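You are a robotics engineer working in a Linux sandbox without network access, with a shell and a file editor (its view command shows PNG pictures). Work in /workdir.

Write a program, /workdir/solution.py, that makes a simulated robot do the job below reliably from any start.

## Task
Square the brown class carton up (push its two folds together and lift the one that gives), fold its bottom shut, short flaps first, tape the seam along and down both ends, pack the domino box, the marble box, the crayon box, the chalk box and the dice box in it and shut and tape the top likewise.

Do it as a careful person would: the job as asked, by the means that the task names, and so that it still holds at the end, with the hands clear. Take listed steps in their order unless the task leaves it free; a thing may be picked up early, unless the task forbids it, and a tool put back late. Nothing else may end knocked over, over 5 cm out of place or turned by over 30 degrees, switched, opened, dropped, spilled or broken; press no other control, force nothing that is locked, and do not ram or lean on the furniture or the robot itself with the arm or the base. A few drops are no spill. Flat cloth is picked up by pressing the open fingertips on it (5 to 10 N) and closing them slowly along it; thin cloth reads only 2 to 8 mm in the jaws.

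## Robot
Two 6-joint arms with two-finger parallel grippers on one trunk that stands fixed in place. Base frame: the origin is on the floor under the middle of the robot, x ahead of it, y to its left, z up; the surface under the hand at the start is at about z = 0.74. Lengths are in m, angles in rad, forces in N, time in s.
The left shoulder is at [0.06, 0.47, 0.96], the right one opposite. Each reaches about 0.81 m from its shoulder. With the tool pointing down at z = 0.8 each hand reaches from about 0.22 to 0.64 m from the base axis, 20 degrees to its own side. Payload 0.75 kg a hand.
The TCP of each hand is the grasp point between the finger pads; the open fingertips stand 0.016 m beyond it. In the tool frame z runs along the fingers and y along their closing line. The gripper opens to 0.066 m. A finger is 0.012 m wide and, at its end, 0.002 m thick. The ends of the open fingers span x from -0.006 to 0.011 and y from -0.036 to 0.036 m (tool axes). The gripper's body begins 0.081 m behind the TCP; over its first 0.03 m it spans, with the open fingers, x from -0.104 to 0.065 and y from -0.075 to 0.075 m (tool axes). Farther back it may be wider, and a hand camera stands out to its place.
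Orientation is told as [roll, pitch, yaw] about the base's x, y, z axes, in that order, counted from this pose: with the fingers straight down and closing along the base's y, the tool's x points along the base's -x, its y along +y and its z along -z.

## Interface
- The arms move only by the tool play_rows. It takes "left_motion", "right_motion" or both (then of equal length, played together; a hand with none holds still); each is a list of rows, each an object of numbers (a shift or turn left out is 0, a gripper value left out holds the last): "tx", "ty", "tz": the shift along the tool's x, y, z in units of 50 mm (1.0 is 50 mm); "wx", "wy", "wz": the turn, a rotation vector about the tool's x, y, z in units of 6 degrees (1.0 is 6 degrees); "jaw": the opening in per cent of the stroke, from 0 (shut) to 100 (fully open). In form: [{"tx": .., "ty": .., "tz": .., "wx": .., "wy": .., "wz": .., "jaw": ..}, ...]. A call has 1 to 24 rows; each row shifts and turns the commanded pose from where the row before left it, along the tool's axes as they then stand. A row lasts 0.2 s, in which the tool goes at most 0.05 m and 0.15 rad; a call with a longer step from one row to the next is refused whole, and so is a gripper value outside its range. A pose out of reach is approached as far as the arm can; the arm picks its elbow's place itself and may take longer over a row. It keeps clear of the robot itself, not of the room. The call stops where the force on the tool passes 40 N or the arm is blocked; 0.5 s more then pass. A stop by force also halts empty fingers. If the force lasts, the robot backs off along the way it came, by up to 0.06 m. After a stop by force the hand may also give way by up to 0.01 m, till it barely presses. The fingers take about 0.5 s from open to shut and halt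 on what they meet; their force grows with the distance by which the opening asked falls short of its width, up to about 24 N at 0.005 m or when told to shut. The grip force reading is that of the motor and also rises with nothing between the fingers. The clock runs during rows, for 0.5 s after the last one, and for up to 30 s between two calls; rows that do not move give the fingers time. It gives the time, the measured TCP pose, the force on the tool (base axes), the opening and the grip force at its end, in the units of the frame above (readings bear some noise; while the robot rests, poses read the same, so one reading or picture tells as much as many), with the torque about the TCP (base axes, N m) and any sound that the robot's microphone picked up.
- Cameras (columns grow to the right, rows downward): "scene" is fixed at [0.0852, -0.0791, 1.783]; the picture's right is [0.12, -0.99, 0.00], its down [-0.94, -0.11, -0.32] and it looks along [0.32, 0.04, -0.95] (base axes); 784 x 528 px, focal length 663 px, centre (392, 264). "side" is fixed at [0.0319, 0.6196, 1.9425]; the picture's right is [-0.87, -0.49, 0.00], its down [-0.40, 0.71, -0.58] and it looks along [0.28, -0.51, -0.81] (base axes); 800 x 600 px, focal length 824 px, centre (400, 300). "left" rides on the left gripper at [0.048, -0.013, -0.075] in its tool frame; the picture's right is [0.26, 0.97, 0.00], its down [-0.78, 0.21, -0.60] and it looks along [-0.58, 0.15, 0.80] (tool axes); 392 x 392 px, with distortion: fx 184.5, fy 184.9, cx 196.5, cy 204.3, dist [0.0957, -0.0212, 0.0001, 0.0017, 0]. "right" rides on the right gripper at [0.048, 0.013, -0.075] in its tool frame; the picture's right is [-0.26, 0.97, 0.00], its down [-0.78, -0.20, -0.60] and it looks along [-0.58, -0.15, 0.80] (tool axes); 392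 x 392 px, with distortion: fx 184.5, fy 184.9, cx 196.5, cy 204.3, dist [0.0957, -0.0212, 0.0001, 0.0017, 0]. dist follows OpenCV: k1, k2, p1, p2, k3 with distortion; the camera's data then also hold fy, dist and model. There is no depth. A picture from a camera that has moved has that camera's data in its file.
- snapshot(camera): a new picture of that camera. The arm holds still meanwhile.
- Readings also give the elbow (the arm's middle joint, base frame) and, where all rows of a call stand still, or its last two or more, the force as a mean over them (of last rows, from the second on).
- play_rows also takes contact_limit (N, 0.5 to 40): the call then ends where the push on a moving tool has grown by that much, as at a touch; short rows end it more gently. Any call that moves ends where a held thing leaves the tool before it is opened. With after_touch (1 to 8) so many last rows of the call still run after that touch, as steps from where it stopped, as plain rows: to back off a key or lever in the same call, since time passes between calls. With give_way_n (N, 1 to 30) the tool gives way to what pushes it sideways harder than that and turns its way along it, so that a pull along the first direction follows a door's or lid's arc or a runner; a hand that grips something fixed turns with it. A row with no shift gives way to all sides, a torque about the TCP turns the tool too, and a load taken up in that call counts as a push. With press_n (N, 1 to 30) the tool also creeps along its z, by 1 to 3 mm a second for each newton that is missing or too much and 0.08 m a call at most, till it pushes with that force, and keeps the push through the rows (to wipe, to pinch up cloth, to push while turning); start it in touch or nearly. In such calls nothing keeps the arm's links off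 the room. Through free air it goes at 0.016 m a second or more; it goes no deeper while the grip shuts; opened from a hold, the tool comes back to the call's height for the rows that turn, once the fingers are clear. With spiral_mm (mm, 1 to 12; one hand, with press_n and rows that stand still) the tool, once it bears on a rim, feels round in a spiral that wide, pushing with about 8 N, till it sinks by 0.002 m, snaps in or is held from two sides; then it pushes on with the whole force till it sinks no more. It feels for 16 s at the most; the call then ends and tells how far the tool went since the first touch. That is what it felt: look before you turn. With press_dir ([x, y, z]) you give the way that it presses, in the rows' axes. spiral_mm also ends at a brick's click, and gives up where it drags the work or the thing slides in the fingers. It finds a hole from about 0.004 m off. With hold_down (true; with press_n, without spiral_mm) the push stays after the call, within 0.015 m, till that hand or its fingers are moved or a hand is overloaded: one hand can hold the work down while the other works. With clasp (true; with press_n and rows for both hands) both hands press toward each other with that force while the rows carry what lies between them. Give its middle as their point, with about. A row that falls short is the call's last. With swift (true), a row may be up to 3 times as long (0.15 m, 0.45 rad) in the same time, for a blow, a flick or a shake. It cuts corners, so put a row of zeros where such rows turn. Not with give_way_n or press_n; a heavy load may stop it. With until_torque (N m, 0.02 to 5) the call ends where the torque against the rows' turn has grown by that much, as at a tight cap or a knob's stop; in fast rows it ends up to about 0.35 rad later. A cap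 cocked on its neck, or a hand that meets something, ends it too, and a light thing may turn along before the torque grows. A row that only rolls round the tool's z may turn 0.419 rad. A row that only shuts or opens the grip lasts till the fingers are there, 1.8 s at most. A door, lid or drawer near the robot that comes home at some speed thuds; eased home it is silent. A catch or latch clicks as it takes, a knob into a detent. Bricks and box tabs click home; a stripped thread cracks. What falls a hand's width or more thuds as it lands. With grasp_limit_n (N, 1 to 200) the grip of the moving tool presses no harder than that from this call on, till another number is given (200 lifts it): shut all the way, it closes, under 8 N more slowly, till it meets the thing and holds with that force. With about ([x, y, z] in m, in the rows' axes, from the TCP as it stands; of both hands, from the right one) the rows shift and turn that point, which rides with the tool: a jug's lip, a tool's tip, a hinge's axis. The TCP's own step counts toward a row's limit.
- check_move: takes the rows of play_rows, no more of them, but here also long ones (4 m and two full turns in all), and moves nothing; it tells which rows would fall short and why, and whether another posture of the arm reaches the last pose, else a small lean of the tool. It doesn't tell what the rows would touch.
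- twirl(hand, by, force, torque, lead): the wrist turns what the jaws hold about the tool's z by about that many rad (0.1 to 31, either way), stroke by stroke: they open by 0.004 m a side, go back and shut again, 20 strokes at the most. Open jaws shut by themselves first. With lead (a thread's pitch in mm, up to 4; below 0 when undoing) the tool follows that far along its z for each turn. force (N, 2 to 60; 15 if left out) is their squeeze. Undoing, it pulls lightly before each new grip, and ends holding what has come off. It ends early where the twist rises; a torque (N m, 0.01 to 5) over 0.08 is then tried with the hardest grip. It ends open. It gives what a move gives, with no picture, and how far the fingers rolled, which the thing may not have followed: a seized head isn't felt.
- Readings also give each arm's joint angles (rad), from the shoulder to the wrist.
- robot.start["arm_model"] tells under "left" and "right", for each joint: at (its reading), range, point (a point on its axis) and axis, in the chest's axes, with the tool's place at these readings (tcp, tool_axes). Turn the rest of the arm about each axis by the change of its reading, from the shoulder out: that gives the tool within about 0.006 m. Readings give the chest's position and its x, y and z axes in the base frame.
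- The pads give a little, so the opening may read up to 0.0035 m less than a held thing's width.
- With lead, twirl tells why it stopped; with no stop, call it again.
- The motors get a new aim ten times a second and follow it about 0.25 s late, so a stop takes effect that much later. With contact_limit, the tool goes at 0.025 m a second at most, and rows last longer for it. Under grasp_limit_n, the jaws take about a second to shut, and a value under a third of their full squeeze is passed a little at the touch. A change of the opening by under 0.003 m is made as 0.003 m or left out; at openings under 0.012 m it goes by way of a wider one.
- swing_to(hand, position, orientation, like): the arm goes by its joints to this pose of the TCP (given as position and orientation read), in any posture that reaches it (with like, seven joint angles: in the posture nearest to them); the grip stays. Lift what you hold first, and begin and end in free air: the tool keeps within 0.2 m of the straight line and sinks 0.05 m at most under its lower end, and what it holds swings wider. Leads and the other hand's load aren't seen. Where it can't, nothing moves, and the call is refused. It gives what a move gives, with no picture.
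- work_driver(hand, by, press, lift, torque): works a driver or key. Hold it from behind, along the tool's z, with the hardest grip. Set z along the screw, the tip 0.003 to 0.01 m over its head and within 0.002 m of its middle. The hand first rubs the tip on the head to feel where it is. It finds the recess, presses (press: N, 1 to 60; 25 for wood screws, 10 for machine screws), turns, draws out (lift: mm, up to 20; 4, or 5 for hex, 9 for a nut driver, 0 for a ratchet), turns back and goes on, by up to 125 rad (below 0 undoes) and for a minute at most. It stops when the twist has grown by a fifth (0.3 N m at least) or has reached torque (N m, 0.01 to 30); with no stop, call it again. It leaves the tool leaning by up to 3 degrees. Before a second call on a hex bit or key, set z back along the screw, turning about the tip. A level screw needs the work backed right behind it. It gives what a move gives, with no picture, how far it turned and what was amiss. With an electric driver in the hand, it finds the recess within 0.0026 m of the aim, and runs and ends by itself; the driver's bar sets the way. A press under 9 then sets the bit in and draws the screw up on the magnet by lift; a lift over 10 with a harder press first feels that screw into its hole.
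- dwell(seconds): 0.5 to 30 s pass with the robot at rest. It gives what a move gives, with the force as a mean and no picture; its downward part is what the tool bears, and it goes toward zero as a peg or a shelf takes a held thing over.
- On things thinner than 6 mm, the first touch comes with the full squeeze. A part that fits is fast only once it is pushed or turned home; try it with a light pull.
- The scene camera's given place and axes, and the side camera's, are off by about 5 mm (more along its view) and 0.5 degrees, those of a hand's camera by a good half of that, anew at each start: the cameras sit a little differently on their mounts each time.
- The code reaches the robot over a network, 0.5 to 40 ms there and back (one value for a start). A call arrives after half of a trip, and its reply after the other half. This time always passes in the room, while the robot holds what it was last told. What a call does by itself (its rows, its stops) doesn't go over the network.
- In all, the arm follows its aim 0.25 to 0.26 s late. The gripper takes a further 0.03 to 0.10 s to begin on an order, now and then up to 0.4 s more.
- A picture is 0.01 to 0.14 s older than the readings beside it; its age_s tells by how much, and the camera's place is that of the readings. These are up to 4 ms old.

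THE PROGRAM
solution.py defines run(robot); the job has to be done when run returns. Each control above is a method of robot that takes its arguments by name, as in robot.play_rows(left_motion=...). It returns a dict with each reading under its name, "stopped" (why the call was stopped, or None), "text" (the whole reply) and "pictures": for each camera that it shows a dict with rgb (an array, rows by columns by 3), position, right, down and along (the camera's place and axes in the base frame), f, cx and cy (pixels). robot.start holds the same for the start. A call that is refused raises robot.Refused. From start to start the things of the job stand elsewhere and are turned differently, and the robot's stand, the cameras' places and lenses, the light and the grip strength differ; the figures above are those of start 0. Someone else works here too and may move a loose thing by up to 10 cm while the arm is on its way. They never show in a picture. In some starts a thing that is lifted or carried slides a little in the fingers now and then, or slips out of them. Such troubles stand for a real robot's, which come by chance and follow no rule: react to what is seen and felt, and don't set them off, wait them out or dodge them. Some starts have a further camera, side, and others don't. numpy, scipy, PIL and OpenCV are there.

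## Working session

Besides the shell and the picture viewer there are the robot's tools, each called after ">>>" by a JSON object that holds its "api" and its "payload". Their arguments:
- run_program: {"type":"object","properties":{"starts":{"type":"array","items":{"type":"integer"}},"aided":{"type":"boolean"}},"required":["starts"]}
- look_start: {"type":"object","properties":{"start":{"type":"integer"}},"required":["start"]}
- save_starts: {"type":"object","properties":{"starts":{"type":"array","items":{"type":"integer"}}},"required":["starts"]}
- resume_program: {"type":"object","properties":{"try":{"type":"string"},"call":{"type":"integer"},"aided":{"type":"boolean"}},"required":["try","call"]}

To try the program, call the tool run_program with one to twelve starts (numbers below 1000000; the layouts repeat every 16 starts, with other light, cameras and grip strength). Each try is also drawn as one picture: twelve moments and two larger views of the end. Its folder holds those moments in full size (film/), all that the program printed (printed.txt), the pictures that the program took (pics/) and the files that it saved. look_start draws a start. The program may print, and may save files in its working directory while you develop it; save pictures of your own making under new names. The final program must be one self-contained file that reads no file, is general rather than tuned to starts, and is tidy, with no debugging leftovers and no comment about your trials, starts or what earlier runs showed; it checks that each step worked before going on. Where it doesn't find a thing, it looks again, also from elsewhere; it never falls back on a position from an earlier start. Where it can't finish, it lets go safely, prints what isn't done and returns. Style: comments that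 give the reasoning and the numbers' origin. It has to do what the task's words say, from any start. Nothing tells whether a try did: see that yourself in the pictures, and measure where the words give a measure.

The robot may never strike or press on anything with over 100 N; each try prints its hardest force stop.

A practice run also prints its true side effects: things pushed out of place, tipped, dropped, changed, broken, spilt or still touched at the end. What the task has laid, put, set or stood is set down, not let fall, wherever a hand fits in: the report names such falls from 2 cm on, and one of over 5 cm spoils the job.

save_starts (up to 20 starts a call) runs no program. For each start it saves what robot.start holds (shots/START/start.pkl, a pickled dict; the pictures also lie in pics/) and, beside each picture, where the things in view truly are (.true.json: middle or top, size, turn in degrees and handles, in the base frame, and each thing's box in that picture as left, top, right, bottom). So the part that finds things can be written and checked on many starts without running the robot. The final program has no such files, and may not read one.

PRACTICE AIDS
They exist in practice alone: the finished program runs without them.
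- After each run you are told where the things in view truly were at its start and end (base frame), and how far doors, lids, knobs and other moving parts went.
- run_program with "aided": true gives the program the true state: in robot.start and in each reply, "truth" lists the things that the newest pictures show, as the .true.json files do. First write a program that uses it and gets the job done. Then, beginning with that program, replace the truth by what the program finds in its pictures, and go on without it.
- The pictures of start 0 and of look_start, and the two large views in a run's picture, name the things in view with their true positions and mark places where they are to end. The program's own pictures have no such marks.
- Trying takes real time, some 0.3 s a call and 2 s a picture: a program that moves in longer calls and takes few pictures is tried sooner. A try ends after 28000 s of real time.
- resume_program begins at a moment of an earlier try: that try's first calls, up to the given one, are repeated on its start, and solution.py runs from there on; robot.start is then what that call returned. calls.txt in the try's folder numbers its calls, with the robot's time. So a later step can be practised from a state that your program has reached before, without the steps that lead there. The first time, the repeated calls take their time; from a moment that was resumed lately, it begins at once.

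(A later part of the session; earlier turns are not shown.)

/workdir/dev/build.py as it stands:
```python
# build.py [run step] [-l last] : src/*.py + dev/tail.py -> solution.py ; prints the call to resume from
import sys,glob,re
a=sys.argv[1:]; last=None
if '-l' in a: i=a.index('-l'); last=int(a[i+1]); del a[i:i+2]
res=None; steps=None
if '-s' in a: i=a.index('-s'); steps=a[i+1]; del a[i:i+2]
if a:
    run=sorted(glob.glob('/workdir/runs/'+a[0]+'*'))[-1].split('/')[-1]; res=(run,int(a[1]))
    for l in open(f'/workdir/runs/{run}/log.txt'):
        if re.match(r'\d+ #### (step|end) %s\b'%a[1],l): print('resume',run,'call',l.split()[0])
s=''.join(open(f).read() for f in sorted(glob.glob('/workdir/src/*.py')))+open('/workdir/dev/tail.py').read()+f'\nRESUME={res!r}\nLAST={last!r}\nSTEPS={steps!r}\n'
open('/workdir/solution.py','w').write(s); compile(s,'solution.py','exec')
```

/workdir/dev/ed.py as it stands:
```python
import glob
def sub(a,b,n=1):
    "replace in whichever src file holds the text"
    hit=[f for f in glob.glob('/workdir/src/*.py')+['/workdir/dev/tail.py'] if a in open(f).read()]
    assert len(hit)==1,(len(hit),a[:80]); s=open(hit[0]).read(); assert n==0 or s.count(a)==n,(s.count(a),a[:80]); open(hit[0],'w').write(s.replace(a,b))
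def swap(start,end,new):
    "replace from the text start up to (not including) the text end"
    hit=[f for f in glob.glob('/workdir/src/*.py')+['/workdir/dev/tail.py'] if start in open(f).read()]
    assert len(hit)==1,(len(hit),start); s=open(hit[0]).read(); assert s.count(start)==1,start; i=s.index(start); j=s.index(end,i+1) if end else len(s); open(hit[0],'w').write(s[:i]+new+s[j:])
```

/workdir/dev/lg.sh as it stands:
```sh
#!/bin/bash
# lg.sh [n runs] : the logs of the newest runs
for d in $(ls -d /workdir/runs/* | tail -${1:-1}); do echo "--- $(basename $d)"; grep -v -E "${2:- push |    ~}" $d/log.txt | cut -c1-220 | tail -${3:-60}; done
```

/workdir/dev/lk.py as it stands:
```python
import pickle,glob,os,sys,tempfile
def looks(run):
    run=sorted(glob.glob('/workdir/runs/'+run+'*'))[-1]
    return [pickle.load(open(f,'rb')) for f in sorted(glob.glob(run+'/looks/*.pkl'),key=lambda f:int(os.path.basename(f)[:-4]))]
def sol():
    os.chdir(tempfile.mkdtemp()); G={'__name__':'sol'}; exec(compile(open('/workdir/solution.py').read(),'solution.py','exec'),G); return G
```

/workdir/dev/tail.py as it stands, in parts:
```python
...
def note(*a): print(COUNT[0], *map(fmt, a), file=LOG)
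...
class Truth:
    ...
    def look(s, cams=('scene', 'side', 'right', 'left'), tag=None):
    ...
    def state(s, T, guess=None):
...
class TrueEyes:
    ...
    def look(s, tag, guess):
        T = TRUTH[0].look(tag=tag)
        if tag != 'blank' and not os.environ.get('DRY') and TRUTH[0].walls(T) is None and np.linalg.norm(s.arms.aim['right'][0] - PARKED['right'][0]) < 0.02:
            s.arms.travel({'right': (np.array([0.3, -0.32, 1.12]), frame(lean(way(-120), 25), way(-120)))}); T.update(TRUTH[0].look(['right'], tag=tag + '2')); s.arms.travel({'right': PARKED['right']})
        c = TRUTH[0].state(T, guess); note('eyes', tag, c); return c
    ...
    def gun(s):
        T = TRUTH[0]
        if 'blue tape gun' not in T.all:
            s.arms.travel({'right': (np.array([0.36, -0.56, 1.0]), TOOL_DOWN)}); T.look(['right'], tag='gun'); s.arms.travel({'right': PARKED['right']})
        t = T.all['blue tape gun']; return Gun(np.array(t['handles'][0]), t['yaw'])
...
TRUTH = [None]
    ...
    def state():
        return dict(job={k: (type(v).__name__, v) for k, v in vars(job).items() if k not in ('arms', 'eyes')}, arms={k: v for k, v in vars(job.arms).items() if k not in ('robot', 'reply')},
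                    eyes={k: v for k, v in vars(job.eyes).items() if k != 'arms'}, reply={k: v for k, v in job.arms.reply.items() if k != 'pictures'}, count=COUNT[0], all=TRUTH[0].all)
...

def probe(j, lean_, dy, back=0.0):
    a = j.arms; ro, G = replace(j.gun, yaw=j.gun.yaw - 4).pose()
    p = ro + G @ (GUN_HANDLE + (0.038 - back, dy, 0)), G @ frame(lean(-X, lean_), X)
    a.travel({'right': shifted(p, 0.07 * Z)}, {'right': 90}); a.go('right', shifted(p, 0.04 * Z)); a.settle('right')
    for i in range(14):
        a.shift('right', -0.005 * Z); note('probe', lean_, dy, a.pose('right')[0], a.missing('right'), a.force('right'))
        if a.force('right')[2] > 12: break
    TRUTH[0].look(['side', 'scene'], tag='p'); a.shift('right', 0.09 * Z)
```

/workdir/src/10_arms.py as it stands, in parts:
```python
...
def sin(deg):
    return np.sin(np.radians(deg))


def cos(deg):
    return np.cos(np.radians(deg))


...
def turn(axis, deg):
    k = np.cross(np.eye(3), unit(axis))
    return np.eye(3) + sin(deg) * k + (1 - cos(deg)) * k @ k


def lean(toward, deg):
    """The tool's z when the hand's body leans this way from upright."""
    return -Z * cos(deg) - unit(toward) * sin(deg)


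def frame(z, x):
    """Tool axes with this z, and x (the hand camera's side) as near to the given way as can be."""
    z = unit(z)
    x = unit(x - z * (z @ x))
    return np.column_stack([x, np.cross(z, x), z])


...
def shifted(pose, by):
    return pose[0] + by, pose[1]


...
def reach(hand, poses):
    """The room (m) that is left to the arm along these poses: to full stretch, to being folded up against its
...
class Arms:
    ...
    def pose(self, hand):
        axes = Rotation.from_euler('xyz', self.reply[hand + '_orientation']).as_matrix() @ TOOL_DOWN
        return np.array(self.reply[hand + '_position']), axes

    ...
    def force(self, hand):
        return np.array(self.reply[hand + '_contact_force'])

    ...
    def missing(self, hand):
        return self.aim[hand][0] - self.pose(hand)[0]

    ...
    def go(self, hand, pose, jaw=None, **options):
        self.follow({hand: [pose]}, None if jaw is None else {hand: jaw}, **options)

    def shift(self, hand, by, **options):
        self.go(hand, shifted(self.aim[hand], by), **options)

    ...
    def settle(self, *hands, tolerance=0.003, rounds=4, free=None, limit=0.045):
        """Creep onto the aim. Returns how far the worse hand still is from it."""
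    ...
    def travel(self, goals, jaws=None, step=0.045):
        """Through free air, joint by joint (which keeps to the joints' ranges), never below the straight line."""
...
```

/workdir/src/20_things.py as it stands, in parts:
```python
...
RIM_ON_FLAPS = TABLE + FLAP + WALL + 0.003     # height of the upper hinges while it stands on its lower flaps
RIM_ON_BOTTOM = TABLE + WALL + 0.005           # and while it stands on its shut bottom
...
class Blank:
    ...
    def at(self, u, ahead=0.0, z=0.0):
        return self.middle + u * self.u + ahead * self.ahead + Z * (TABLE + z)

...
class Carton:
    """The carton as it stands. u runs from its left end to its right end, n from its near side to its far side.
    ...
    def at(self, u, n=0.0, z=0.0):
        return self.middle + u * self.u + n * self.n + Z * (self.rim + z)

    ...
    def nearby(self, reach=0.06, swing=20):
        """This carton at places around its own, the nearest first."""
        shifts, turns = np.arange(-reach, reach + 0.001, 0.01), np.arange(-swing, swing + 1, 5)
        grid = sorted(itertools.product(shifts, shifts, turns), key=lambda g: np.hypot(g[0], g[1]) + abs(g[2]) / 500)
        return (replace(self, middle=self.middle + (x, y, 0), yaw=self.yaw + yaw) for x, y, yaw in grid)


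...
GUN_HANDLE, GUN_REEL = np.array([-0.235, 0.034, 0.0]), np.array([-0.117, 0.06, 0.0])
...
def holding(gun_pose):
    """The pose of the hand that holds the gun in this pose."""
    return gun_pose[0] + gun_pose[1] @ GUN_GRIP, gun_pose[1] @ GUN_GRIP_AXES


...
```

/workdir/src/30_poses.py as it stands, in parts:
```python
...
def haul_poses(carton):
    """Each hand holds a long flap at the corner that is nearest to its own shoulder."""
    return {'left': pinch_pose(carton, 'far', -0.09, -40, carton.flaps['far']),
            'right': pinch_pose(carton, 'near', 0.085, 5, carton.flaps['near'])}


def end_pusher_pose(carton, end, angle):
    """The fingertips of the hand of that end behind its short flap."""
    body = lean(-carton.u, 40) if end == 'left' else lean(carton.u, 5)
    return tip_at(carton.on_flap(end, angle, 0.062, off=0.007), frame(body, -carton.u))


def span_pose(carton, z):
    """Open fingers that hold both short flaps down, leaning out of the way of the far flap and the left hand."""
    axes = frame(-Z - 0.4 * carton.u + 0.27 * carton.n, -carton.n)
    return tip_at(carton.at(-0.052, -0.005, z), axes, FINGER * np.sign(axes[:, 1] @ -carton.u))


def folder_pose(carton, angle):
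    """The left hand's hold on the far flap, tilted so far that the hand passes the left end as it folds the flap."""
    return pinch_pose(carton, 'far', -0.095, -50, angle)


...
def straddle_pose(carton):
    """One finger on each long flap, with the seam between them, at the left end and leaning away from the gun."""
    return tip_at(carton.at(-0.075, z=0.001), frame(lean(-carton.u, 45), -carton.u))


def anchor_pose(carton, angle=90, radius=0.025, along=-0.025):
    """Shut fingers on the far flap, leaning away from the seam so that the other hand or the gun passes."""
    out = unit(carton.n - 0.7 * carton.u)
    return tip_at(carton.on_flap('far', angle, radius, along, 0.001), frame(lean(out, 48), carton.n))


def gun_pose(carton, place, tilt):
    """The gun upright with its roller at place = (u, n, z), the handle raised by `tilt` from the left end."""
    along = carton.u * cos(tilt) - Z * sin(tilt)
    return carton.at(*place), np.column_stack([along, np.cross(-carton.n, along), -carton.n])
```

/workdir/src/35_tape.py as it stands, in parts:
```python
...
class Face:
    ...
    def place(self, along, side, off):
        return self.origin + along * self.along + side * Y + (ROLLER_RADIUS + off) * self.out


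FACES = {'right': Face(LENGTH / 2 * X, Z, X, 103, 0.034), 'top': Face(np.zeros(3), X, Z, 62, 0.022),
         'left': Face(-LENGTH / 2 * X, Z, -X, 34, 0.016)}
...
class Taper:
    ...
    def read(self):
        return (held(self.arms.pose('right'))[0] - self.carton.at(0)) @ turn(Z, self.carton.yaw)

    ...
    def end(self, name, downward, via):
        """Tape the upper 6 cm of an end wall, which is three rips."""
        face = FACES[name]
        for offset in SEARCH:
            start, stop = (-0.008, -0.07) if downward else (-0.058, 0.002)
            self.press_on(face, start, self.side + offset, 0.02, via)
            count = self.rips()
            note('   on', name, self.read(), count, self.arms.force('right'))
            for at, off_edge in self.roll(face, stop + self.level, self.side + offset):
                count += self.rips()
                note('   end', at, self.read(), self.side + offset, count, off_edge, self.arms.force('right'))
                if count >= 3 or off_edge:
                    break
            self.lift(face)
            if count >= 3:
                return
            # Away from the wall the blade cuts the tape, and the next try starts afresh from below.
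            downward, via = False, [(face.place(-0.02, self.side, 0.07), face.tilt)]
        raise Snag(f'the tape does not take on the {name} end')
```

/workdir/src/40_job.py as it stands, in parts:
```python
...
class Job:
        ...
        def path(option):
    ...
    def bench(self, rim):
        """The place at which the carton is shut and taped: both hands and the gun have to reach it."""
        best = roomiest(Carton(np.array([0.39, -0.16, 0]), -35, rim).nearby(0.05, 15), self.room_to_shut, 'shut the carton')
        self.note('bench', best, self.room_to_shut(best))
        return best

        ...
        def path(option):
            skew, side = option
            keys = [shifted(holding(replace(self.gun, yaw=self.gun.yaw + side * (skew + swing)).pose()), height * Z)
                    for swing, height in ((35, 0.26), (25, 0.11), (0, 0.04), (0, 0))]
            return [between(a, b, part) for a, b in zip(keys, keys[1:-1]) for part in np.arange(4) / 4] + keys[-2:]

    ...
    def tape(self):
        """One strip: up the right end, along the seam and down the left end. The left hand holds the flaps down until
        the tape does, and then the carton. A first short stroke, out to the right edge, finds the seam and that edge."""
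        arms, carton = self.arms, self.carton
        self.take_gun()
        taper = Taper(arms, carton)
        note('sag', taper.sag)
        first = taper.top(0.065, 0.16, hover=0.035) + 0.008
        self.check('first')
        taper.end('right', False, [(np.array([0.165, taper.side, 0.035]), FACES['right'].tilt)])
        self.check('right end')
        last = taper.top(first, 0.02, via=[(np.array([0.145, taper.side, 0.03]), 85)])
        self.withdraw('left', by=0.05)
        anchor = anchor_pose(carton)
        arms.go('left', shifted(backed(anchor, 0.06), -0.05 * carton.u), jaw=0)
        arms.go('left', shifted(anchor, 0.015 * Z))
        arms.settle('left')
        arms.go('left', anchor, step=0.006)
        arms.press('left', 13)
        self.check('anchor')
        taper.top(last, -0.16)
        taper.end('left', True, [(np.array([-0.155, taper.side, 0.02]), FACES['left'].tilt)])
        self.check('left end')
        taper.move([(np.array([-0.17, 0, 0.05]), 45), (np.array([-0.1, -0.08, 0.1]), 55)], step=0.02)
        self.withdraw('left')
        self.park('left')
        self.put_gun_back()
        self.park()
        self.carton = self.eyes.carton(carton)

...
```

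View /workdir/v/m.png

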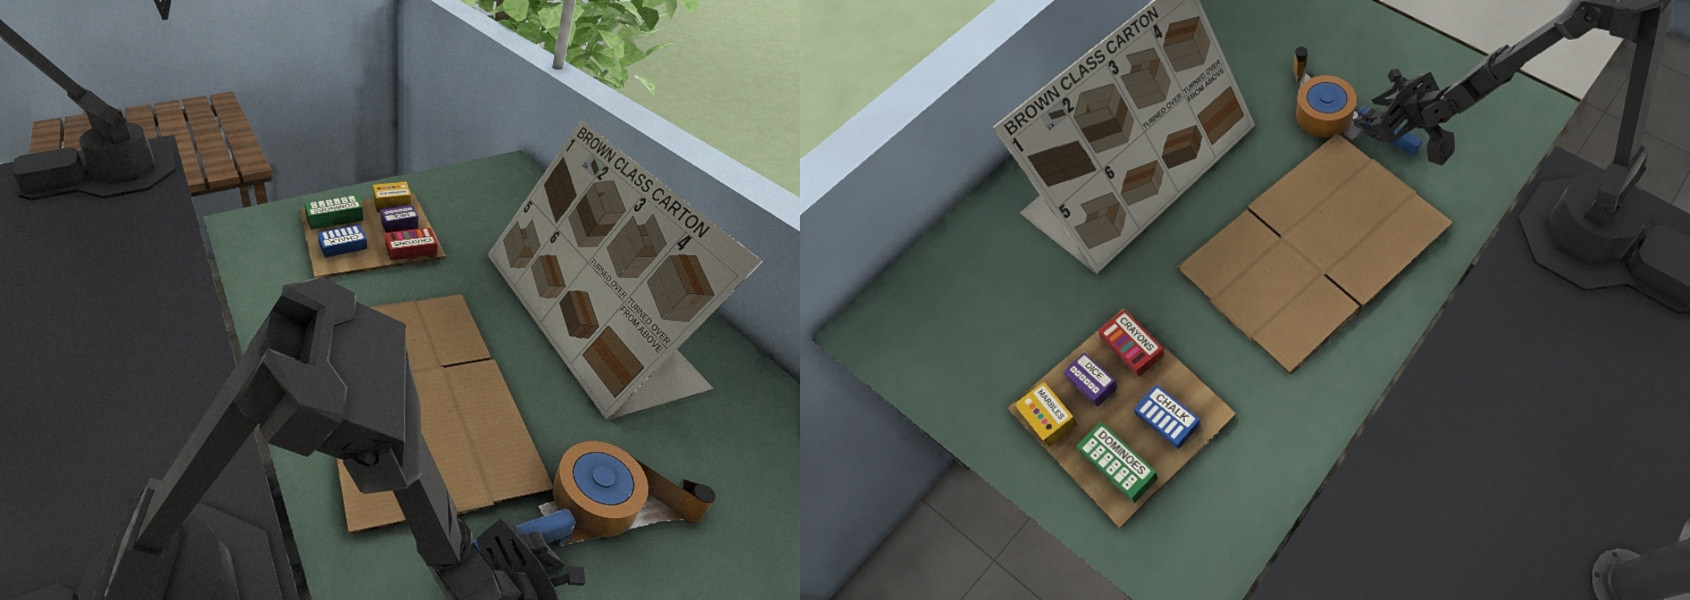

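```bash
cd /workdir && python3 - <<'E'
import sys; sys.path.insert(0,'/workdir/dev')
from ed import *
swap("def probe(j",None,'''def probe(j, lean_, back=0.0, skew=-8):
    a = j.arms; ro, G = j.gun.pose(); note('gun', j.gun.handle, j.gun.yaw, TRUTH[0].all['blue tape gun'])
    p = ro + G @ (GUN_HANDLE + (0.038 - back, 0, 0)), turn(Z, skew) @ G @ frame(lean(-X, lean_), X)
    a.travel({'right': shifted(p, 0.06 * Z)}, {'right': 90}); a.go('right', shifted(p, 0.03 * Z)); a.settle('right')
    for i in range(14):
        a.shift('right', -0.005 * Z); note('probe', lean_, back, a.pose('right')[0], a.missing('right'), a.force('right'))
        if a.force('right')[2] > 10: break
    TRUTH[0].look(['scene'], tag='p'); a.shift('right', 0.07 * Z)
''')
E
python3 dev/build.py -s "j.survey();probe(j,46);probe(j,38);probe(j,46,0.015);j.park()"
```

```text
(no output)
```

>>> {"api": "run_program", "payload": {"starts": [8], "aided": true}}

```text
start 8: the program ran to its end; ended at 43 s after 30 calls; force stops 0; side effects: none; picture: runs/074_start8/film.png
truly, at the start (base frame, m): brown class carton middle [0.438, -0.16, 0.742], turned -100.0 degrees; domino box middle [0.448, 0.252, 0.767], turned 175.0 degrees; brown class carton inside top [0.394, -0.152, 0.828], turned -100.0 degrees; marble box middle [0.583, 0.259, 0.768], turned 168.0 degrees; crayon box middle [0.556, 0.091, 0.763], turned 170.0 degrees; chalk box middle [0.434, 0.153, 0.762], turned 177.0 degrees; dice box middle [0.567, 0.176, 0.765], turned 174.0 degrees; brown class carton left bottom flap middle [0.355, -0.11, 0.749], turned to 0.0 degrees (shut 90.0, open 0.0); brown class carton front bottom flap middle [0.345, -0.144, 0.742], turned to 0.0 degrees (shut 90.0, open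 0.0); brown class carton left wall middle [0.444, -0.125, 0.749], turned to 2.0 degrees (shut 90.0, open 0.0); brown class carton back bottom flap middle [0.316, -0.311, 0.752], turned to 0.0 degrees (shut 90.0, open 0.0); brown class carton left top flap middle [0.533, -0.141, 0.749], turned to 0.0 degrees (shut 90.0, open 0.0); brown class carton front top flap middle [0.53, -0.176, 0.742], turned to 0.0 degrees (shut 90.0, open 0.0); brown class carton back wall middle [0.409, -0.327, 0.752], turned to 178.0 degrees (shut 90.0, open 0.0); brown class carton right bottom flap middle [0.314, -0.347, 0.745], turned to -0.0 degrees (shut 90.0, open 0.0); brown class carton right wall middle [0.403, -0.362, 0.745], turned to 2.0 degrees (shut 90.0, open 0.0)
truly, at the end (base frame, m): brown class carton middle [0.438, -0.16, 0.742], turned -100.0 degrees; domino box middle [0.448, 0.252, 0.767], turned 175.0 degrees; brown class carton inside top [0.394, -0.152, 0.828], turned -100.0 degrees; marble box middle [0.583, 0.259, 0.768], turned 168.0 degrees; crayon box middle [0.556, 0.091, 0.763], turned 170.0 degrees; chalk box middle [0.434, 0.153, 0.762], turned 177.0 degrees; dice box middle [0.567, 0.176, 0.765], turned 174.0 degrees
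truly, parts that move: brown class carton left bottom flap turns from 90 (shut) to 0 (open) degrees: 0 at the start, 0 to 0 on the way, 0 at the end; brown class carton front bottom flap turns from 90 (shut) to 0 (open) degrees: 0 at the start, 0 to 0 on the way, 0 at the end; brown class carton left wall turns from 90 (shut) to 0 (open) degrees: 2 at the start, 2 to 2 on the way, 2 at the end; brown class carton back bottom flap turns from 90 (shut) to 0 (open) degrees: 0 at the start, 0 to 0 on the way, 0 at the end; brown class carton left top flap turns from 90 (shut) to 0 (open) degrees: 0 at the start, 0 to 0 on the way, 0 at the end; brown class carton front top flap turns from 90 (shut) to 0 (open) degrees: 0 at the start, 0 to 0 on the way, 0 at the end; brown class carton back wall turns from 90 (shut) to 0 (open) degrees: 178 at the start, 178 to 178 on the way, 178 at the end; brown class carton right bottom flap turns from 90 (shut) to 0 (open) degrees: -0 at the start, -0 to -0 on the way, -0 at the end
```

```bash
cd /workdir; dev/lg.sh 1 "    ~" 80; grep -m1 gun runs/074*/log.txt; ls runs/074*/pics
```

```text
--- 074_start8
0 #### step 0 <lambda> t=0
5 #### step 1 <lambda> t=8
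5 gun [ 0.438 -0.514  0.769] -3.000 {'name': 'blue tape gun', 'centre': [0.532, -0.502, 0.769], 'size': [0.307, 0.125, 0.058], 'yaw': -3.0, 'tilt': 0, 'foot_top_z': [0.74, 0.798], 'handles': [[0.438, -0.514, 0.769]]}
10 probe 46 0.000 [ 0.479 -0.515  0.798] [-0.003 -0.001 -0.004] [-0.8  1.   9.6]
11 probe 46 0.000 [ 0.482 -0.515  0.798] [-0.006 -0.    -0.009] [ 0.4 -0.2 12.2]
13 #### step 2 <lambda> t=20
13 gun [ 0.438 -0.514  0.769] -3.000 {'name': 'blue tape gun', 'centre': [0.532, -0.502, 0.769], 'size': [0.307, 0.125, 0.058], 'yaw': -3.0, 'tilt': 0, 'foot_top_z': [0.74, 0.798], 'handles': [[0.438, -0.514, 0.769]]}
19 probe 38 0.000 [ 0.478 -0.516  0.798] [-0.002  0.001 -0.004] [-5.6  1.2 14. ]
21 #### step 3 <lambda> t=26
21 gun [ 0.438 -0.514  0.769] -3.000 {'name': 'blue tape gun', 'centre': [0.537, -0.504, 0.769], 'size': [0.307, 0.125, 0.058], 'yaw': -1.0, 'tilt': 0, 'foot_top_z': [0.74, 0.798], 'handles': [[0.443, -0.519, 0.769]]}
25 probe 46 0.015 [ 0.464 -0.513  0.799] [-0.003 -0.002 -0.005] [-1.3  0.4  8. ]
26 probe 46 0.015 [ 0.468 -0.513  0.798] [-0.007 -0.002 -0.009] [-0.5 -1.3 13. ]
28 #### step 4 <lambda> t=35
30 #### end 5
5 gun [ 0.438 -0.514  0.769] -3.000 {'name': 'blue tape gun', 'centre': [0.532, -0.502, 0.769], 'size': [0.307, 0.125, 0.058], 'yaw': -3.0, 'tilt': 0, 'foot_top_z': [0.74, 0.798], 'handles': [[0.438, -0.514, 0.769]]}
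000_left.json
000_left.png
000_right.json
000_right.png
000_scene.json
000_scene.png
000_side.json
000_side.png
002_scene.json
002_scene.png
004_right.json
004_right.png
014_scene.json
014_scene.png
023_scene.json
023_scene.png
031_scene.json
031_scene.png
```

```bash
cd /workdir && python3 - <<'E'
import sys; sys.path.insert(0,'/workdir/dev')
from ed import *
swap("def probe(j",None,'')
E
python3 dev/build.py 069 8 -l 9
```

```text
resume 069_start12 call 242
```

>>> {"api": "resume_program", "payload": {"try": "069_start12", "call": 242, "aided": true}}

```text
start 12: the program ran to its end; ended at 431 s after 25 calls; force stops 0; side effects: class carton back bottom is still touched; class gun is still touched; picture: runs/075_start12/film.png
truly, at the start (base frame, m): domino box middle [0.512, 0.089, 0.767], turned 15.0 degrees; brown class carton inside top [0.352, -0.153, 0.828], turned -101.0 degrees; marble box middle [0.389, 0.036, 0.768], turned 8.0 degrees; crayon box middle [0.355, 0.203, 0.763], turned 10.0 degrees; chalk box middle [0.492, 0.187, 0.762], turned 17.0 degrees; dice box middle [0.375, 0.119, 0.765], turned 14.0 degrees; brown class carton left wall middle [0.402, -0.128, 0.749], turned to 2.0 degrees (shut 90.0, open 0.0); brown class carton left bottom flap middle [0.314, -0.11, 0.749], turned to 0.0 degrees (shut 90.0, open 0.0); brown class carton front bottom flap middle [0.304, -0.144, 0.742], turned to 0.0 degrees (shut 90.0, open 0.0); brown class carton left top flap middle [0.491, -0.145, 0.749], turned to 0.0 degrees (shut 90.0, open 0.0); brown class carton back wall middle [0.363, -0.329, 0.752], turned to 178.0 degrees (shut 90.0, open 0.0); brown class carton front top flap middle [0.488, -0.18, 0.742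], turned to 0.0 degrees (shut 90.0, open 0.0); brown class carton back bottom flap middle [0.27, -0.31, 0.752], turned to 0.0 degrees (shut 90.0, open 0.0); brown class carton back top flap middle [0.455, -0.347, 0.752], turned to 0.0 degrees (shut 90.0, open 0.0); brown class carton right wall middle [0.356, -0.363, 0.745], turned to 2.0 degrees (shut 90.0, open 0.0); brown class carton right bottom flap middle [0.267, -0.346, 0.745], turned to -0.0 degrees (shut 90.0, open 0.0)
truly, at the end (base frame, m): brown class carton middle [0.358, -0.21, 0.876], turned -26.0 degrees; domino box middle [0.512, 0.089, 0.767], turned 15.0 degrees; brown class carton inside top [0.396, -0.132, 0.919], turned -26.0 degrees; marble box middle [0.389, 0.036, 0.768], turned 7.0 degrees; crayon box middle [0.355, 0.203, 0.763], turned 10.0 degrees; chalk box middle [0.492, 0.187, 0.762], turned 17.0 degrees; dice box middle [0.375, 0.119, 0.765], turned 14.0 degrees; brown class carton left bottom flap middle [0.325, -0.096, 0.922], turned to 90.0 degrees (shut 90.0, open 0.0); brown class carton left wall middle [0.286, -0.078, 0.875], turned to 90.2 degrees (shut 90.0, open 0.0); brown class carton front bottom flap middle [0.377, -0.17, 0.926], turned to 90.3 degrees (shut 90.0, open 0.0); blue tape gun middle [0.48, -0.184, 1.113], turned -29.0 degrees; brown class carton back bottom flap middle [0.415, -0.092, 0.925], turned to 90.3 degrees (shut 90.0, open 0.0); brown class carton back wall middle [0.434, -0.054, 0.874], turned to 89.8 degrees (shut 90.0, open 0.0); brown class carton right bottom flap middle [0.466, -0.166, 0.922], turned to 90.0 degrees (shut 90.0, open 0.0); brown class carton left top flap middle [0.285, -0.079, 0.785], turned to -0.4 degrees (shut 90.0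, open 0.0); brown class carton front top flap middle [0.356, -0.214, 0.783], turned to -4.1 degrees (shut 90.0, open 0.0)
truly, parts that move: brown class carton left wall turns from 90 (shut) to 0 (open) degrees: 2 at the start, 2 to 90.3 on the way, 90.2 at the end; brown class carton left bottom flap turns from 90 (shut) to 0 (open) degrees: 0 at the start, 0 to 90 on the way, 90 at the end; brown class carton front bottom flap turns from 90 (shut) to 0 (open) degrees: 0 at the start, 0 to 90.3 on the way, 90.3 at the end; brown class carton left top flap turns from 90 (shut) to 0 (open) degrees: 0 at the start, -0.4 to 0 on the way, -0.4 at the end; brown class carton back wall turns from 90 (shut) to 0 (open) degrees: 178 at the start, 89.7 to 178 on the way, 89.8 at the end; brown class carton front top flap turns from 90 (shut) to 0 (open) degrees: 0 at the start, -4.1 to 0 on the way, -4.1 at the end; brown class carton back bottom flap turns from 90 (shut) to 0 (open) degrees: 0 at the start, 0 to 90.3 on the way, 90.3 at the end; brown class carton back top flap turns from 90 (shut) to 0 (open) degrees: 0 at the start, 0 to 0 on the way, 0 at the end
failed 8 Snag('the right arm does not reach [ 0.59 -0.22  1.17]')
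```

```bash
cd /workdir; dev/lg.sh 1 "    ~" 120
```

```text
--- 075_start12
242 #### step 8 tape t=400
251 sag [0.   0.   0.01]
256   !! heard: rip
258    top 0.074 [0.077 0.003 0.018] 0.000 False False [-0.1  1.3  7.8]
259   !! heard: rip
259    top 0.081 [0.085 0.    0.018] 0.000 True False [-0.1  1.2  7.8]
260    top 0.088 [ 0.091 -0.003  0.018] 0.000 False False [-1.7  0.8  4.2]
261    top 0.095 [ 0.099 -0.002  0.017] 0.000 False False [-1.1 -0.8  5.1]
262   !! heard: rip
262    top 0.103 [ 0.107 -0.     0.017] 0.000 True False [-1.8 -0.6  4.4]
263    top 0.111 [ 0.115 -0.     0.017] 0.000 False False [-1.9  0.2  5.4]
264    top 0.122 [ 0.129 -0.008  0.01 ] 0.000 False True [ 0.2 -2.1 -2.1]
266 == first t=431 C(0.396,-0.132 y-26.2 c90 L90 R90 N90 F90) rim 0.926 l miss [ -4  -2 -16] F [-4  1 15] w 0.0658 r miss [-1  2  5] F [-2 -2 -5] w 0.0217
266 FAILED Snag('the right arm does not reach [ 0.59 -0.22  1.17]') command:214 < follow:220 < follow:1156 < move:628 < press_on:636 < end:697 < tape:1110 < run:1282
267 == failed t=431 C(0.396,-0.132 y-26.2 c90 L90 R90 N90 F90) rim 0.926 l miss [ -4  -2 -16] F [-4  1 15] w 0.0658 r miss [-1  2  5] F [-2 -2 -5] w 0.0217
```

```bash
cd /workdir && cat > /tmp/g.py <<'E'
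import sys,json; sys.path.insert(0,'/workdir/dev')
from lk import *
G=sol(); globals().update(G)
def rooms(carton,tr=103):
    L=[reach('left',[p]) for p in (folder_pose(carton, 58), straddle_pose(carton), anchor_pose(carton), anchor_pose(carton, 90, 0.052, -0.05),end_pusher_pose(carton, 'left', 115),haul_poses(carton)['left'])]
    R=[reach('right',[p]) for p in (end_pusher_pose(carton, 'right', -15), span_pose(carton, 0.06))]
    T=[reach('right',[holding(gun_pose(carton, f.place(a, 0, off), t))]) for f,a,off,t in ((FACES['right'], 0, 0.03,tr),(FACES['right'], 0, 0.03,93),(FACES['right'], -0.06, 0.02,tr), (FACES['top'], 0.13, 0.03,62), (FACES['top'], -0.14, 0.03,62), (FACES['left'], -0.06, 0.03,34))]
    return ' | '.join(' '.join('%3.0f'%(1000*x) for x in A) for A in (L,R,T))
for c in ((0.396,-0.132,-26),(0.39,-0.16,-35),(0.39,-0.16,-25),(0.39,-0.16,-45),(0.36,-0.16,-35),(0.39,-0.19,-35),(0.37,-0.18,-35),(0.37,-0.16,-45),(0.37,-0.14,-45),(0.37,-0.14,-55)):
    for rim in (RIM_ON_FLAPS,RIM_ON_BOTTOM): print(c,'%.2f'%rim,rooms(Carton(np.array([c[0],c[1],0]),c[2],rim)))
E
python3 /tmp/g.py; grep -h "bench" runs/066*/log.txt;  grep -h "eyes\|==" runs/06[679]*/log.txt | cut -c1-150
```

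```text
(0.396, -0.132, -26) 0.93  31  69  66  53  54 104 |   2 109 |  -8  24  26 105 129 161
(0.396, -0.132, -26) 0.85  35  81  42  28  65  88 |  29 138 |  26  62  53  52 123 147
(0.39, -0.16, -35) 0.93  42  69  59  75  51  90 |  38 139 |  38  66  73 106 115 125
(0.39, -0.16, -35) 0.85  46  76  69  64  61  70 |  67 158 |  75 107 103  53 149 128
(0.39, -0.16, -25) 0.93   0  41  64  52  27  80 |  17 127 |  -3  31  31 104 152 188
(0.39, -0.16, -25) 0.85  -3  53  37  24  37 103 |  45 156 |  32  70  59  50 120 163
(0.39, -0.16, -45) 0.93  80  67  29  52  68  90 |  62 149 |  80 101 116 120  76  62
(0.39, -0.16, -45) 0.85  73  36  39  62  51  47 |  92 138 | 120 114 120  72 122  75
(0.36, -0.16, -35) 0.93  46  76  77  76  59 101 |  63 160 |  63  90 100 107 116 118
(0.36, -0.16, -35) 0.85  49  81  66  52  69  72 |  93 148 | 102 133 132  56 162 124
(0.39, -0.19, -35) 0.93  13  40  36  51  23  65 |  49 153 |  40  69  75 103 137 154
(0.39, -0.19, -35) 0.85  16  52  46  62  32  84 |  79 159 |  77 111 106  49 146 144
(0.37, -0.18, -35) 0.93  25  55  56  70  37  81 |  62 163 |  56  85  93 104 131 140
(0.37, -0.18, -35) 0.85  29  67  66  58  47  80 |  93 152 |  95 128 124  51 155 136
(0.37, -0.16, -45) 0.93  83  68  42  64  75  88 |  78 164 |  96 116 134 123  77  59
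(0.37, -0.16, -45) 0.85  75  39  52  75  51  46 | 109 132 | 138 109 116  76 123  72
(0.37, -0.14, -45) 0.93 103  59  56  79  73  81 |  70 153 |  95 113 132 128  61  40
(0.37, -0.14, -45) 0.85  86  31  67  90  41  38 | 101 131 | 136 104 109  82 106  52
(0.37, -0.14, -55) 0.93 132  31  22  50  51  76 |  95 158 | 136 128 116 139  21 -19
(0.37, -0.14, -55) 0.85 103  -5  32  61  14  30 | 127 112 | 109  80  79 114  63  -8
88 == pinched t=120 B(0.408,-0.129 y-104.1 c37)  r miss [-1  1  0] F [0 0 0] w 0.0041
91 == hanging t=124 C(0.410,-0.206 y-75.2 c48 L0 R0 N1 F-2) rim 0.935 r miss [-1  1 -2] F [-3 -2 -1] w 0.0026
102 eyes carton C(0.403,-0.215 y-73.8 c56 Lnan R0 Nnan Fnan)
121 eyes carton C(0.397,-0.159 y-54.5 c58 L0 R0 N-1 F1)
127 == failed t=173 C(0.416,-0.185 y-57.4 c56 L1 R0 N-1 F1) rim 0.927 l miss [-1  1  1] F [-1  2 -1] w 0.0000 r miss [ 0 -1  1] F [-1 -1  0] w 0.0026
122 eyes carton C(0.396,-0.158 y-53.7 c58 L0 R0 N-1 F1)
132 == sheared t=182 C(0.439,-0.214 y-52.7 c135 L-12 R-6 N-0 F-4) rim 0.930 l miss [ 2  1 -5] F [ 5 -9 12] w 0.0029 r miss [-1  0  0] F [-5  4  0] w 0
140 == spread t=225 C(0.367,-0.175 y-41.0 c93 L-2 R-2 N-42 F-48) rim 0.926 l miss [ 5 -1  6] F [ 2 -2 10] w 0.0046 r miss [ 2 -4  2] F [5 2 4] w 0.002
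153 eyes carton C(0.362,-0.175 y-31.2 c87 L-2 R-1 N-18 F-21)
167 == short in t=263 C(0.370,-0.176 y-33.1 c88 L129 R114 N-18 F-21) rim 0.929 l miss [-6 -2 -1] F [ 5  0 11] w 0.0328 r miss [ 4 -2  4] F [-5  0  1] 
179 eyes carton C(0.361,-0.170 y-30.9 c89 L79 R70 N-18 F-21)
193 == span t=329 C(0.371,-0.170 y-29.8 c90 L102 R92 N-18 F-28) rim 0.927 l miss [ 3  6 -7] F [ 0 -1  4] w 0.0032 r miss [-1  1  1] F [0 1 2] w 0.0658
197 == far in t=338 C(0.379,-0.157 y-31.6 c92 L102 R89 N-28 F68) rim 0.926 l miss [ 0  1 -9] F [ 2 -9 19] w 0.0038 r miss [ 0 -1  2] F [-1  3  3] w 0.
207 == near in t=351 C(0.405,-0.126 y-16.7 c88 L87 R89 N-14 F66) rim 0.925 l miss [-15 -10 -10] F [-2 14 18] w 0.0035 r miss [-11  10  -4] F [ -4 -17 
213 == flat t=356 C(0.383,-0.093 y1.9 c88 L86 R89 N-7 F55) rim 0.927 l miss [-6 -2  7] F [1 6 2] w 0.0400 r miss [ 3 -9  5] F [-5 -1 14] w 0.0661
226 eyes carton C(0.449,-0.114 y-10.0 c88 L90 R90 N-8 F90)
193 == span t=328 C(0.372,-0.169 y-29.8 c90 L104 R91 N-18 F-28) rim 0.927 l miss [ 2  6 -5] F [-2 -2  4] w 0.0032 r miss [0 1 2] F [0 0 2] w 0.0658
197 == far in t=337 C(0.378,-0.158 y-31.2 c92 L103 R90 N-25 F61) rim 0.926 l miss [ 0  1 -9] F [ 2 -4 17] w 0.0029 r miss [ 1 -1  2] F [0 4 1] w 0.065
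208 == far rest t=356 C(0.376,-0.161 y-29.7 c92 L104 R90 N-22 F34) rim 0.927 l miss [ 0 -2 -2] F [-3  1 -1] w 0.0000 r miss [0 0 3] F [-1  1  3] w 0.0
216 eyes carton C(0.376,-0.165 y-29.7 c91 L90 R90 N-18 F90)
225 == near in t=378 C(0.396,-0.135 y-27.1 c91 L90 R90 N28 F90) rim 0.925 l miss [ 0  1 -3] F [1 0 9] w 0.0000 r miss [ 0  0 -6] F [-6 -6 12] w 0.0661
229 == flat t=381 C(0.394,-0.139 y-27.1 c91 L90 R89 N80 F86) rim 0.926 l miss [ 0  2 22] F [ 3 -3 -1] w 0.0000 r miss [-1 -2 -3] F [ 0 -4 11] w 0.0661
242 eyes carton C(0.394,-0.134 y-26.2 c90 L90 R90 N88 F90)
```

```bash
cd /workdir && python3 - <<'E'
import sys; sys.path.insert(0,'/workdir/dev')
from ed import *
sub("Z, X, 103, 0.034)","Z, X, 95, 0.034)")
sub("[(np.array([0.165, taper.side, 0.035]), FACES['right'].tilt)])","[(np.array([0.165, taper.side, 0.02]), 72), (np.array([0.16, taper.side, -0.02]), 88)])")
sub("via=[(np.array([0.145, taper.side, 0.03]), 85)])","via=[(np.array([0.15, taper.side, 0.012]), 85), (np.array([0.135, taper.side, 0.032]), 75)])")
sub("Carton(np.array([0.39, -0.16, 0]), -35, rim).nearby(0.05, 15)","Carton(np.array([0.37, -0.165, 0]), -45, rim).nearby(0.05, 15)")
E
python3 dev/build.py 069 8 -l 9
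```

```text
resume 069_start12 call 242
```

>>> {"api": "resume_program", "payload": {"try": "069_start12", "call": 242, "aided": true}}

```text
start 12: the program ran to its end; ended at 449 s after 43 calls; force stops 0; side effects: class carton back bottom is still touched; class gun is still touched; picture: runs/076_start12/film.png
truly, at the start (base frame, m): domino box middle [0.512, 0.089, 0.767], turned 15.0 degrees; brown class carton inside top [0.352, -0.153, 0.828], turned -101.0 degrees; marble box middle [0.389, 0.036, 0.768], turned 8.0 degrees; crayon box middle [0.355, 0.203, 0.763], turned 10.0 degrees; chalk box middle [0.492, 0.187, 0.762], turned 17.0 degrees; dice box middle [0.375, 0.119, 0.765], turned 14.0 degrees; brown class carton left wall middle [0.402, -0.128, 0.749], turned to 2.0 degrees (shut 90.0, open 0.0); brown class carton left bottom flap middle [0.314, -0.11, 0.749], turned to 0.0 degrees (shut 90.0, open 0.0); brown class carton front bottom flap middle [0.304, -0.144, 0.742], turned to 0.0 degrees (shut 90.0, open 0.0); brown class carton left top flap middle [0.491, -0.145, 0.749], turned to 0.0 degrees (shut 90.0, open 0.0); brown class carton back wall middle [0.363, -0.329, 0.752], turned to 178.0 degrees (shut 90.0, open 0.0); brown class carton front top flap middle [0.488, -0.18, 0.742], turned to 0.0 degrees (shut 90.0, open 0.0); brown class carton back bottom flap middle [0.27, -0.31, 0.752], turned to 0.0 degrees (shut 90.0, open 0.0); brown class carton back top flap middle [0.455, -0.347, 0.752], turned to 0.0 degrees (shut 90.0, open 0.0); brown class carton right wall middle [0.356, -0.363, 0.745], turned to 2.0 degrees (shut 90.0, open 0.0); brown class carton right bottom flap middle [0.267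, -0.346, 0.745], turned to -0.0 degrees (shut 90.0, open 0.0)
truly, at the end (base frame, m): brown class carton middle [0.358, -0.21, 0.876], turned -26.0 degrees; domino box middle [0.512, 0.089, 0.767], turned 15.0 degrees; brown class carton inside top [0.396, -0.131, 0.919], turned -26.0 degrees; marble box middle [0.389, 0.036, 0.768], turned 7.0 degrees; crayon box middle [0.355, 0.203, 0.763], turned 10.0 degrees; chalk box middle [0.492, 0.187, 0.762], turned 17.0 degrees; dice box middle [0.375, 0.119, 0.765], turned 14.0 degrees; brown class carton left bottom flap middle [0.326, -0.096, 0.922], turned to 90.0 degrees (shut 90.0, open 0.0); brown class carton left wall middle [0.287, -0.078, 0.875], turned to 90.2 degrees (shut 90.0, open 0.0); brown class carton front bottom flap middle [0.377, -0.17, 0.926], turned to 90.1 degrees (shut 90.0, open 0.0); blue tape gun middle [0.632, -0.248, 1.042], turned 134.0 degrees; brown class carton back bottom flap middle [0.415, -0.091, 0.925], turned to 90.3 degrees (shut 90.0, open 0.0); brown class carton back wall middle [0.434, -0.053, 0.873], turned to 89.8 degrees (shut 90.0, open 0.0); brown class carton right bottom flap middle [0.467, -0.166, 0.922], turned to 90.0 degrees (shut 90.0, open 0.0); brown class carton left top flap middle [0.286, -0.079, 0.785], turned to -0.4 degrees (shut 90.0, open 0.0); brown class carton front top flap middle [0.356, -0.214, 0.783], turned to -4.0 degrees (shut 90.0, open 0.0)
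truly, parts that move: brown class carton left wall turns from 90 (shut) to 0 (open) degrees: 2 at the start, 2 to 90.3 on the way, 90.2 at the end; brown class carton left bottom flap turns from 90 (shut) to 0 (open) degrees: 0 at the start, 0 to 90 on the way, 90 at the end; brown class carton front bottom flap turns from 90 (shut) to 0 (open) degrees: 0 at the start, 0 to 90.3 on the way, 90.1 at the end; brown class carton left top flap turns from 90 (shut) to 0 (open) degrees: 0 at the start, -0.4 to 0 on the way, -0.4 at the end; brown class carton back wall turns from 90 (shut) to 0 (open) degrees: 178 at the start, 89.7 to 178 on the way, 89.8 at the end; brown class carton front top flap turns from 90 (shut) to 0 (open) degrees: 0 at the start, -4.1 to 0 on the way, -4 at the end; brown class carton back bottom flap turns from 90 (shut) to 0 (open) degrees: 0 at the start, 0 to 90.3 on the way, 90.3 at the end; brown class carton back top flap turns from 90 (shut) to 0 (open) degrees: 0 at the start, 0 to 0 on the way, 0 at the end
failed 8 Snag('the right arm fell short of its pose')
```

```bash
cd /workdir; dev/lg.sh 1 "    ~|heard" 120
```

```text
--- 076_start12
242 #### step 8 tape t=400
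251 sag [0.    0.    0.011]
258    top 0.074 [0.077 0.003 0.018] 0.000 False False [-0.3  1.7  7.1]
259    top 0.081 [ 0.085 -0.     0.018] 0.000 True False [-0.3  1.7  7.6]
260    top 0.088 [ 0.091 -0.002  0.018] 0.000 False False [-2.2 -0.2  4.8]
261    top 0.095 [ 0.099 -0.001  0.018] 0.000 False False [-0.4 -0.9  4.3]
262    top 0.103 [ 0.107 -0.001  0.018] 0.000 True False [-1.9 -1.6  4.2]
263    top 0.111 [ 0.115 -0.001  0.017] 0.000 False False [-1.6 -0.6  4. ]
264    top 0.123 [ 0.13  -0.008  0.009] 0.000 False True [ 0.1 -1.8 -2.2]
266 == first t=431 C(0.396,-0.132 y-26.2 c90 L90 R90 N90 F90) rim 0.926 l miss [ -4  -2 -16] F [-3  0 16] w 0.0658 r miss [0 1 5] F [-2 -2 -6] w 0.0217
275    on right [ 0.115 -0.003 -0.053] 0 [ 9.4 -0.6 -3.5]
276    end -0.050 [ 0.115 -0.004 -0.048] 0.000 0 False [ 5.  -2.6 -6.5]
277    end -0.043 [ 0.115 -0.002 -0.038] 0.000 0 False [ 4.8 -2.6 -6. ]
278    end -0.032 [ 0.115 -0.    -0.027] 0.000 1 False [ 3.4 -3.2 -5.7]
279    end -0.021 [ 0.115  0.    -0.016] 0.000 1 False [ 2.2 -1.9 -6.9]
280    end -0.011 [ 0.115  0.    -0.007] 0.000 1 False [ 1.3 -3.  -5.9]
281    end -0.001 [0.114 0.    0.004] 0.000 2 False [ 1.1 -3.6 -6.1]
282    end 0.011 [0.112 0.003 0.017] 0.000 2 False [ 0.2 -2.3 -2.4]
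284   !! right hand out of reach, approached as far as the arm can: row 5 (row 5: the arm is stretched; short by 0.008 m and 0.0 rad)
284 FAILED Snag('the right arm fell short of its pose') play:248 < follow:226 < follow:1156 < move:628 < press_on:636 < end:697 < tape:1110 < run:1282
285 == failed t=449 C(0.396,-0.131 y-26.3 c90 L90 R90 N90 F90) rim 0.925 l miss [ -4  -3 -16] F [-4  0 14] w 0.0655 r miss [0 0 0] F [-1  0 -5] w 0.0220
```

```bash
cd /workdir && cat >> dev/tail.py <<'E'

def true_roller(taper):
    T = TRUTH[0].look(['side'], tag=None); g = T.get('blue tape gun')
    if not g or not g.get('handles'): T = TRUTH[0].look(['scene']); g = T.get('blue tape gun')
    if not g or not g.get('handles'): return 'unseen'
    c = TRUTH[0].state(T, taper.carton) or taper.carton; A = turn(Z, c.yaw)
    hp = (np.array(g['handles'][0]) - c.at(0)) @ A; e = (np.array(g['centre']) - np.array(g['handles'][0])) @ A
    psi = np.arctan2(-e[2], e[0]) + np.arctan2(0.017, 0.0934); sw = np.arcsin(e[1] / 0.095)
    uu = np.array([np.cos(psi) * np.cos(sw), np.sin(sw), -np.sin(psi) * np.cos(sw)]); vv = np.array([np.sin(psi), 0, np.cos(psi)])
    return 'true %s tilt %.0f' % (hp + 0.235 * uu - 0.034 * vv, np.degrees(psi))
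E
python3 - <<'E'
import sys; sys.path.insert(0,'/workdir/dev')
from ed import *
sub("Z, X, 95, 0.034)","Z, X, 103, 0.034)")
sub("self.read(), count, self.arms.force('right'))","self.read(), count, self.arms.force('right'), true_roller(self))")
sub("count, off_edge, self.arms.force('right'))","count, off_edge, self.arms.force('right'), true_roller(self))")
E
python3 dev/build.py 066 4 -l 9
```

```text
resume 066_start12 call 102
```

>>> {"api": "resume_program", "payload": {"try": "066_start12", "call": 102, "aided": true}}

```text
start 12: the program ran to its end; ended at 330 s after 92 calls; force stops 0; side effects: class carton left bottom is still touched; class carton back bottom is still touched; class carton front bottom is still touched; class carton right bottom is still touched; picture: runs/077_start12/film.png
truly, at the start (base frame, m): domino box middle [0.512, 0.089, 0.767], turned 15.0 degrees; brown class carton inside top [0.352, -0.153, 0.828], turned -101.0 degrees; marble box middle [0.389, 0.036, 0.768], turned 8.0 degrees; crayon box middle [0.355, 0.203, 0.763], turned 10.0 degrees; chalk box middle [0.492, 0.187, 0.762], turned 17.0 degrees; dice box middle [0.375, 0.119, 0.765], turned 14.0 degrees; brown class carton left wall middle [0.402, -0.128, 0.749], turned to 2.0 degrees (shut 90.0, open 0.0); brown class carton left bottom flap middle [0.314, -0.11, 0.749], turned to 0.0 degrees (shut 90.0, open 0.0); brown class carton front bottom flap middle [0.304, -0.144, 0.742], turned to 0.0 degrees (shut 90.0, open 0.0); brown class carton left top flap middle [0.491, -0.145, 0.749], turned to 0.0 degrees (shut 90.0, open 0.0); brown class carton back wall middle [0.363, -0.329, 0.752], turned to 178.0 degrees (shut 90.0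, open 0.0); brown class carton front top flap middle [0.488, -0.18, 0.742], turned to 0.0 degrees (shut 90.0, open 0.0); brown class carton back bottom flap middle [0.27, -0.31, 0.752], turned to 0.0 degrees (shut 90.0, open 0.0); brown class carton back top flap middle [0.455, -0.347, 0.752], turned to 0.0 degrees (shut 90.0, open 0.0); brown class carton right wall middle [0.356, -0.363, 0.745], turned to 2.0 degrees (shut 90.0, open 0.0); brown class carton right bottom flap middle [0.267, -0.346, 0.745], turned to -0.0 degrees (shut 90.0, open 0.0)
truly, at the end (base frame, m): brown class carton middle [0.344, -0.259, 0.876], turned -28.0 degrees; domino box middle [0.512, 0.089, 0.767], turned 15.0 degrees; brown class carton inside top [0.384, -0.182, 0.921], turned -28.0 degrees; marble box middle [0.389, 0.036, 0.768], turned 7.0 degrees; crayon box middle [0.355, 0.203, 0.763], turned 10.0 degrees; chalk box middle [0.492, 0.187, 0.762], turned 17.0 degrees; dice box middle [0.375, 0.119, 0.765], turned 14.0 degrees; brown class carton left bottom flap middle [0.312, -0.143, 0.915], turned to 101.5 degrees (shut 90.0, open 0.0); brown class carton back bottom flap middle [0.411, -0.121, 0.965], turned to 28.4 degrees (shut 90.0, open 0.0); brown class carton front bottom flap middle [0.34, -0.267, 0.969], turned to -11.8 degrees (shut 90.0, open 0.0); brown class carton right bottom flap middle [0.451, -0.218, 0.922], turned to 91.4 degrees (shut 90.0, open 0.0); brown class carton left wall middle [0.274, -0.124, 0.876], turned to 91.6 degrees (shut 90.0, open 0.0); brown class carton back wall middle [0.42, -0.103, 0.876], turned to 88.4 degrees (shut 90.0, open 0.0); brown class carton right wall middle [0.49, -0.237, 0.876], turned to 91.6 degrees (shut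 90.0, open 0.0); brown class carton front top flap middle [0.345, -0.258, 0.783], turned to 1.3 degrees (shut 90.0, open 0.0); brown class carton left top flap middle [0.274, -0.124, 0.786], turned to -0.8 degrees (shut 90.0, open 0.0)
truly, parts that move: brown class carton left wall turns from 90 (shut) to 0 (open) degrees: 2 at the start, 2 to 135 on the way, 91.6 at the end; brown class carton left bottom flap turns from 90 (shut) to 0 (open) degrees: 0 at the start, -11.4 to 129.8 on the way, 101.5 at the end; brown class carton front bottom flap turns from 90 (shut) to 0 (open) degrees: 0 at the start, -28.4 to 0.6 on the way, -11.8 at the end; brown class carton left top flap turns from 90 (shut) to 0 (open) degrees: 0 at the start, -0.9 to 0 on the way, -0.8 at the end; brown class carton back wall turns from 90 (shut) to 0 (open) degrees: 178 at the start, 45 to 178 on the way, 88.4 at the end; brown class carton front top flap turns from 90 (shut) to 0 (open) degrees: 0 at the start, -0.1 to 11.7 on the way, 1.3 at the end; brown class carton back bottom flap turns from 90 (shut) to 0 (open) degrees: 0 at the start, -33.9 to 28.4 on the way, 28.4 at the end; brown class carton back top flap turns from 90 (shut) to 0 (open) degrees: 0 at the start, -5.1 to 2.2 on the way, -0.5 at the end
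failed 6 Snag('the left arm does not reach [ 0.31 -0.11  0.96]')
```

```bash
cd /workdir; dev/lg.sh 1 "    ~|heard" 120
```

```text
--- 077_start12
102 #### step 4 true_up t=136
102 fetch C(0.390,-0.160 y-50.0 c56 L0 R0 N0 F0) 0.030
122 eyes carton C(0.396,-0.158 y-53.7 c58 L0 R0 N-1 F1)
122 shear 0.039 C(0.436,-0.218 y-53.7 c137 L0 R0 N-1 F1) 0.027
132 == sheared t=181 C(0.440,-0.213 y-52.4 c134 L-11 R-7 N-0 F-4) rim 0.930 l miss [ 0  1 -6] F [ 4 -5 11] w 0.0029 r miss [-1  0  0] F [-5  4  0] w 0.0029
135 bench C(0.380,-0.185 y-40.0 c90 L0 R0 N0 F0) 0.020
140 == spread t=223 C(0.377,-0.180 y-45.5 c91 L-2 R-1 N-28 F-34) rim 0.927 l miss [3 0 2] F [ 4 -4 12] w 0.0046 r miss [ 5 -4  4] F [5 0 6] w 0.0026
154 eyes carton C(0.378,-0.186 y-32.3 c84 L-1 R-1 N-11 F-14)
154 #### step 5 fold_short_flaps t=242
167 == short in t=260 C(0.383,-0.191 y-30.9 c89 L129 R114 N-11 F-14) rim 0.929 l miss [-6 -3 -1] F [4 1 7] w 0.0331 r miss [ 2 -2  3] F [-4  1  2] w 0.0331
179 eyes carton C(0.375,-0.185 y-28.5 c90 L79 R70 N-11 F-14)
179 #### step 6 fold_far_flap t=307
191 == span t=325 C(0.383,-0.181 y-27.6 c91 L101 R91 N-12 F-19) rim 0.927 l miss [ 5  7 -4] F [-1 -2  3] w 0.0029 r miss [ 1 -2  0] F [1 2 3] w 0.0658
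193 FAILED Snag('the left arm does not reach [ 0.31 -0.11  0.96]') command:214 < follow:220 < follow:1156 < track:293 < fold_far_flap:1024 < run:1282
194 == failed t=330 C(0.382,-0.181 y-27.6 c92 L102 R91 N-12 F28) rim 0.927 l miss [  2   4 -12] F [-2  3 11] w 0.0029 r miss [ 1 -2  1] F [0 1 3] w 0.0658
```

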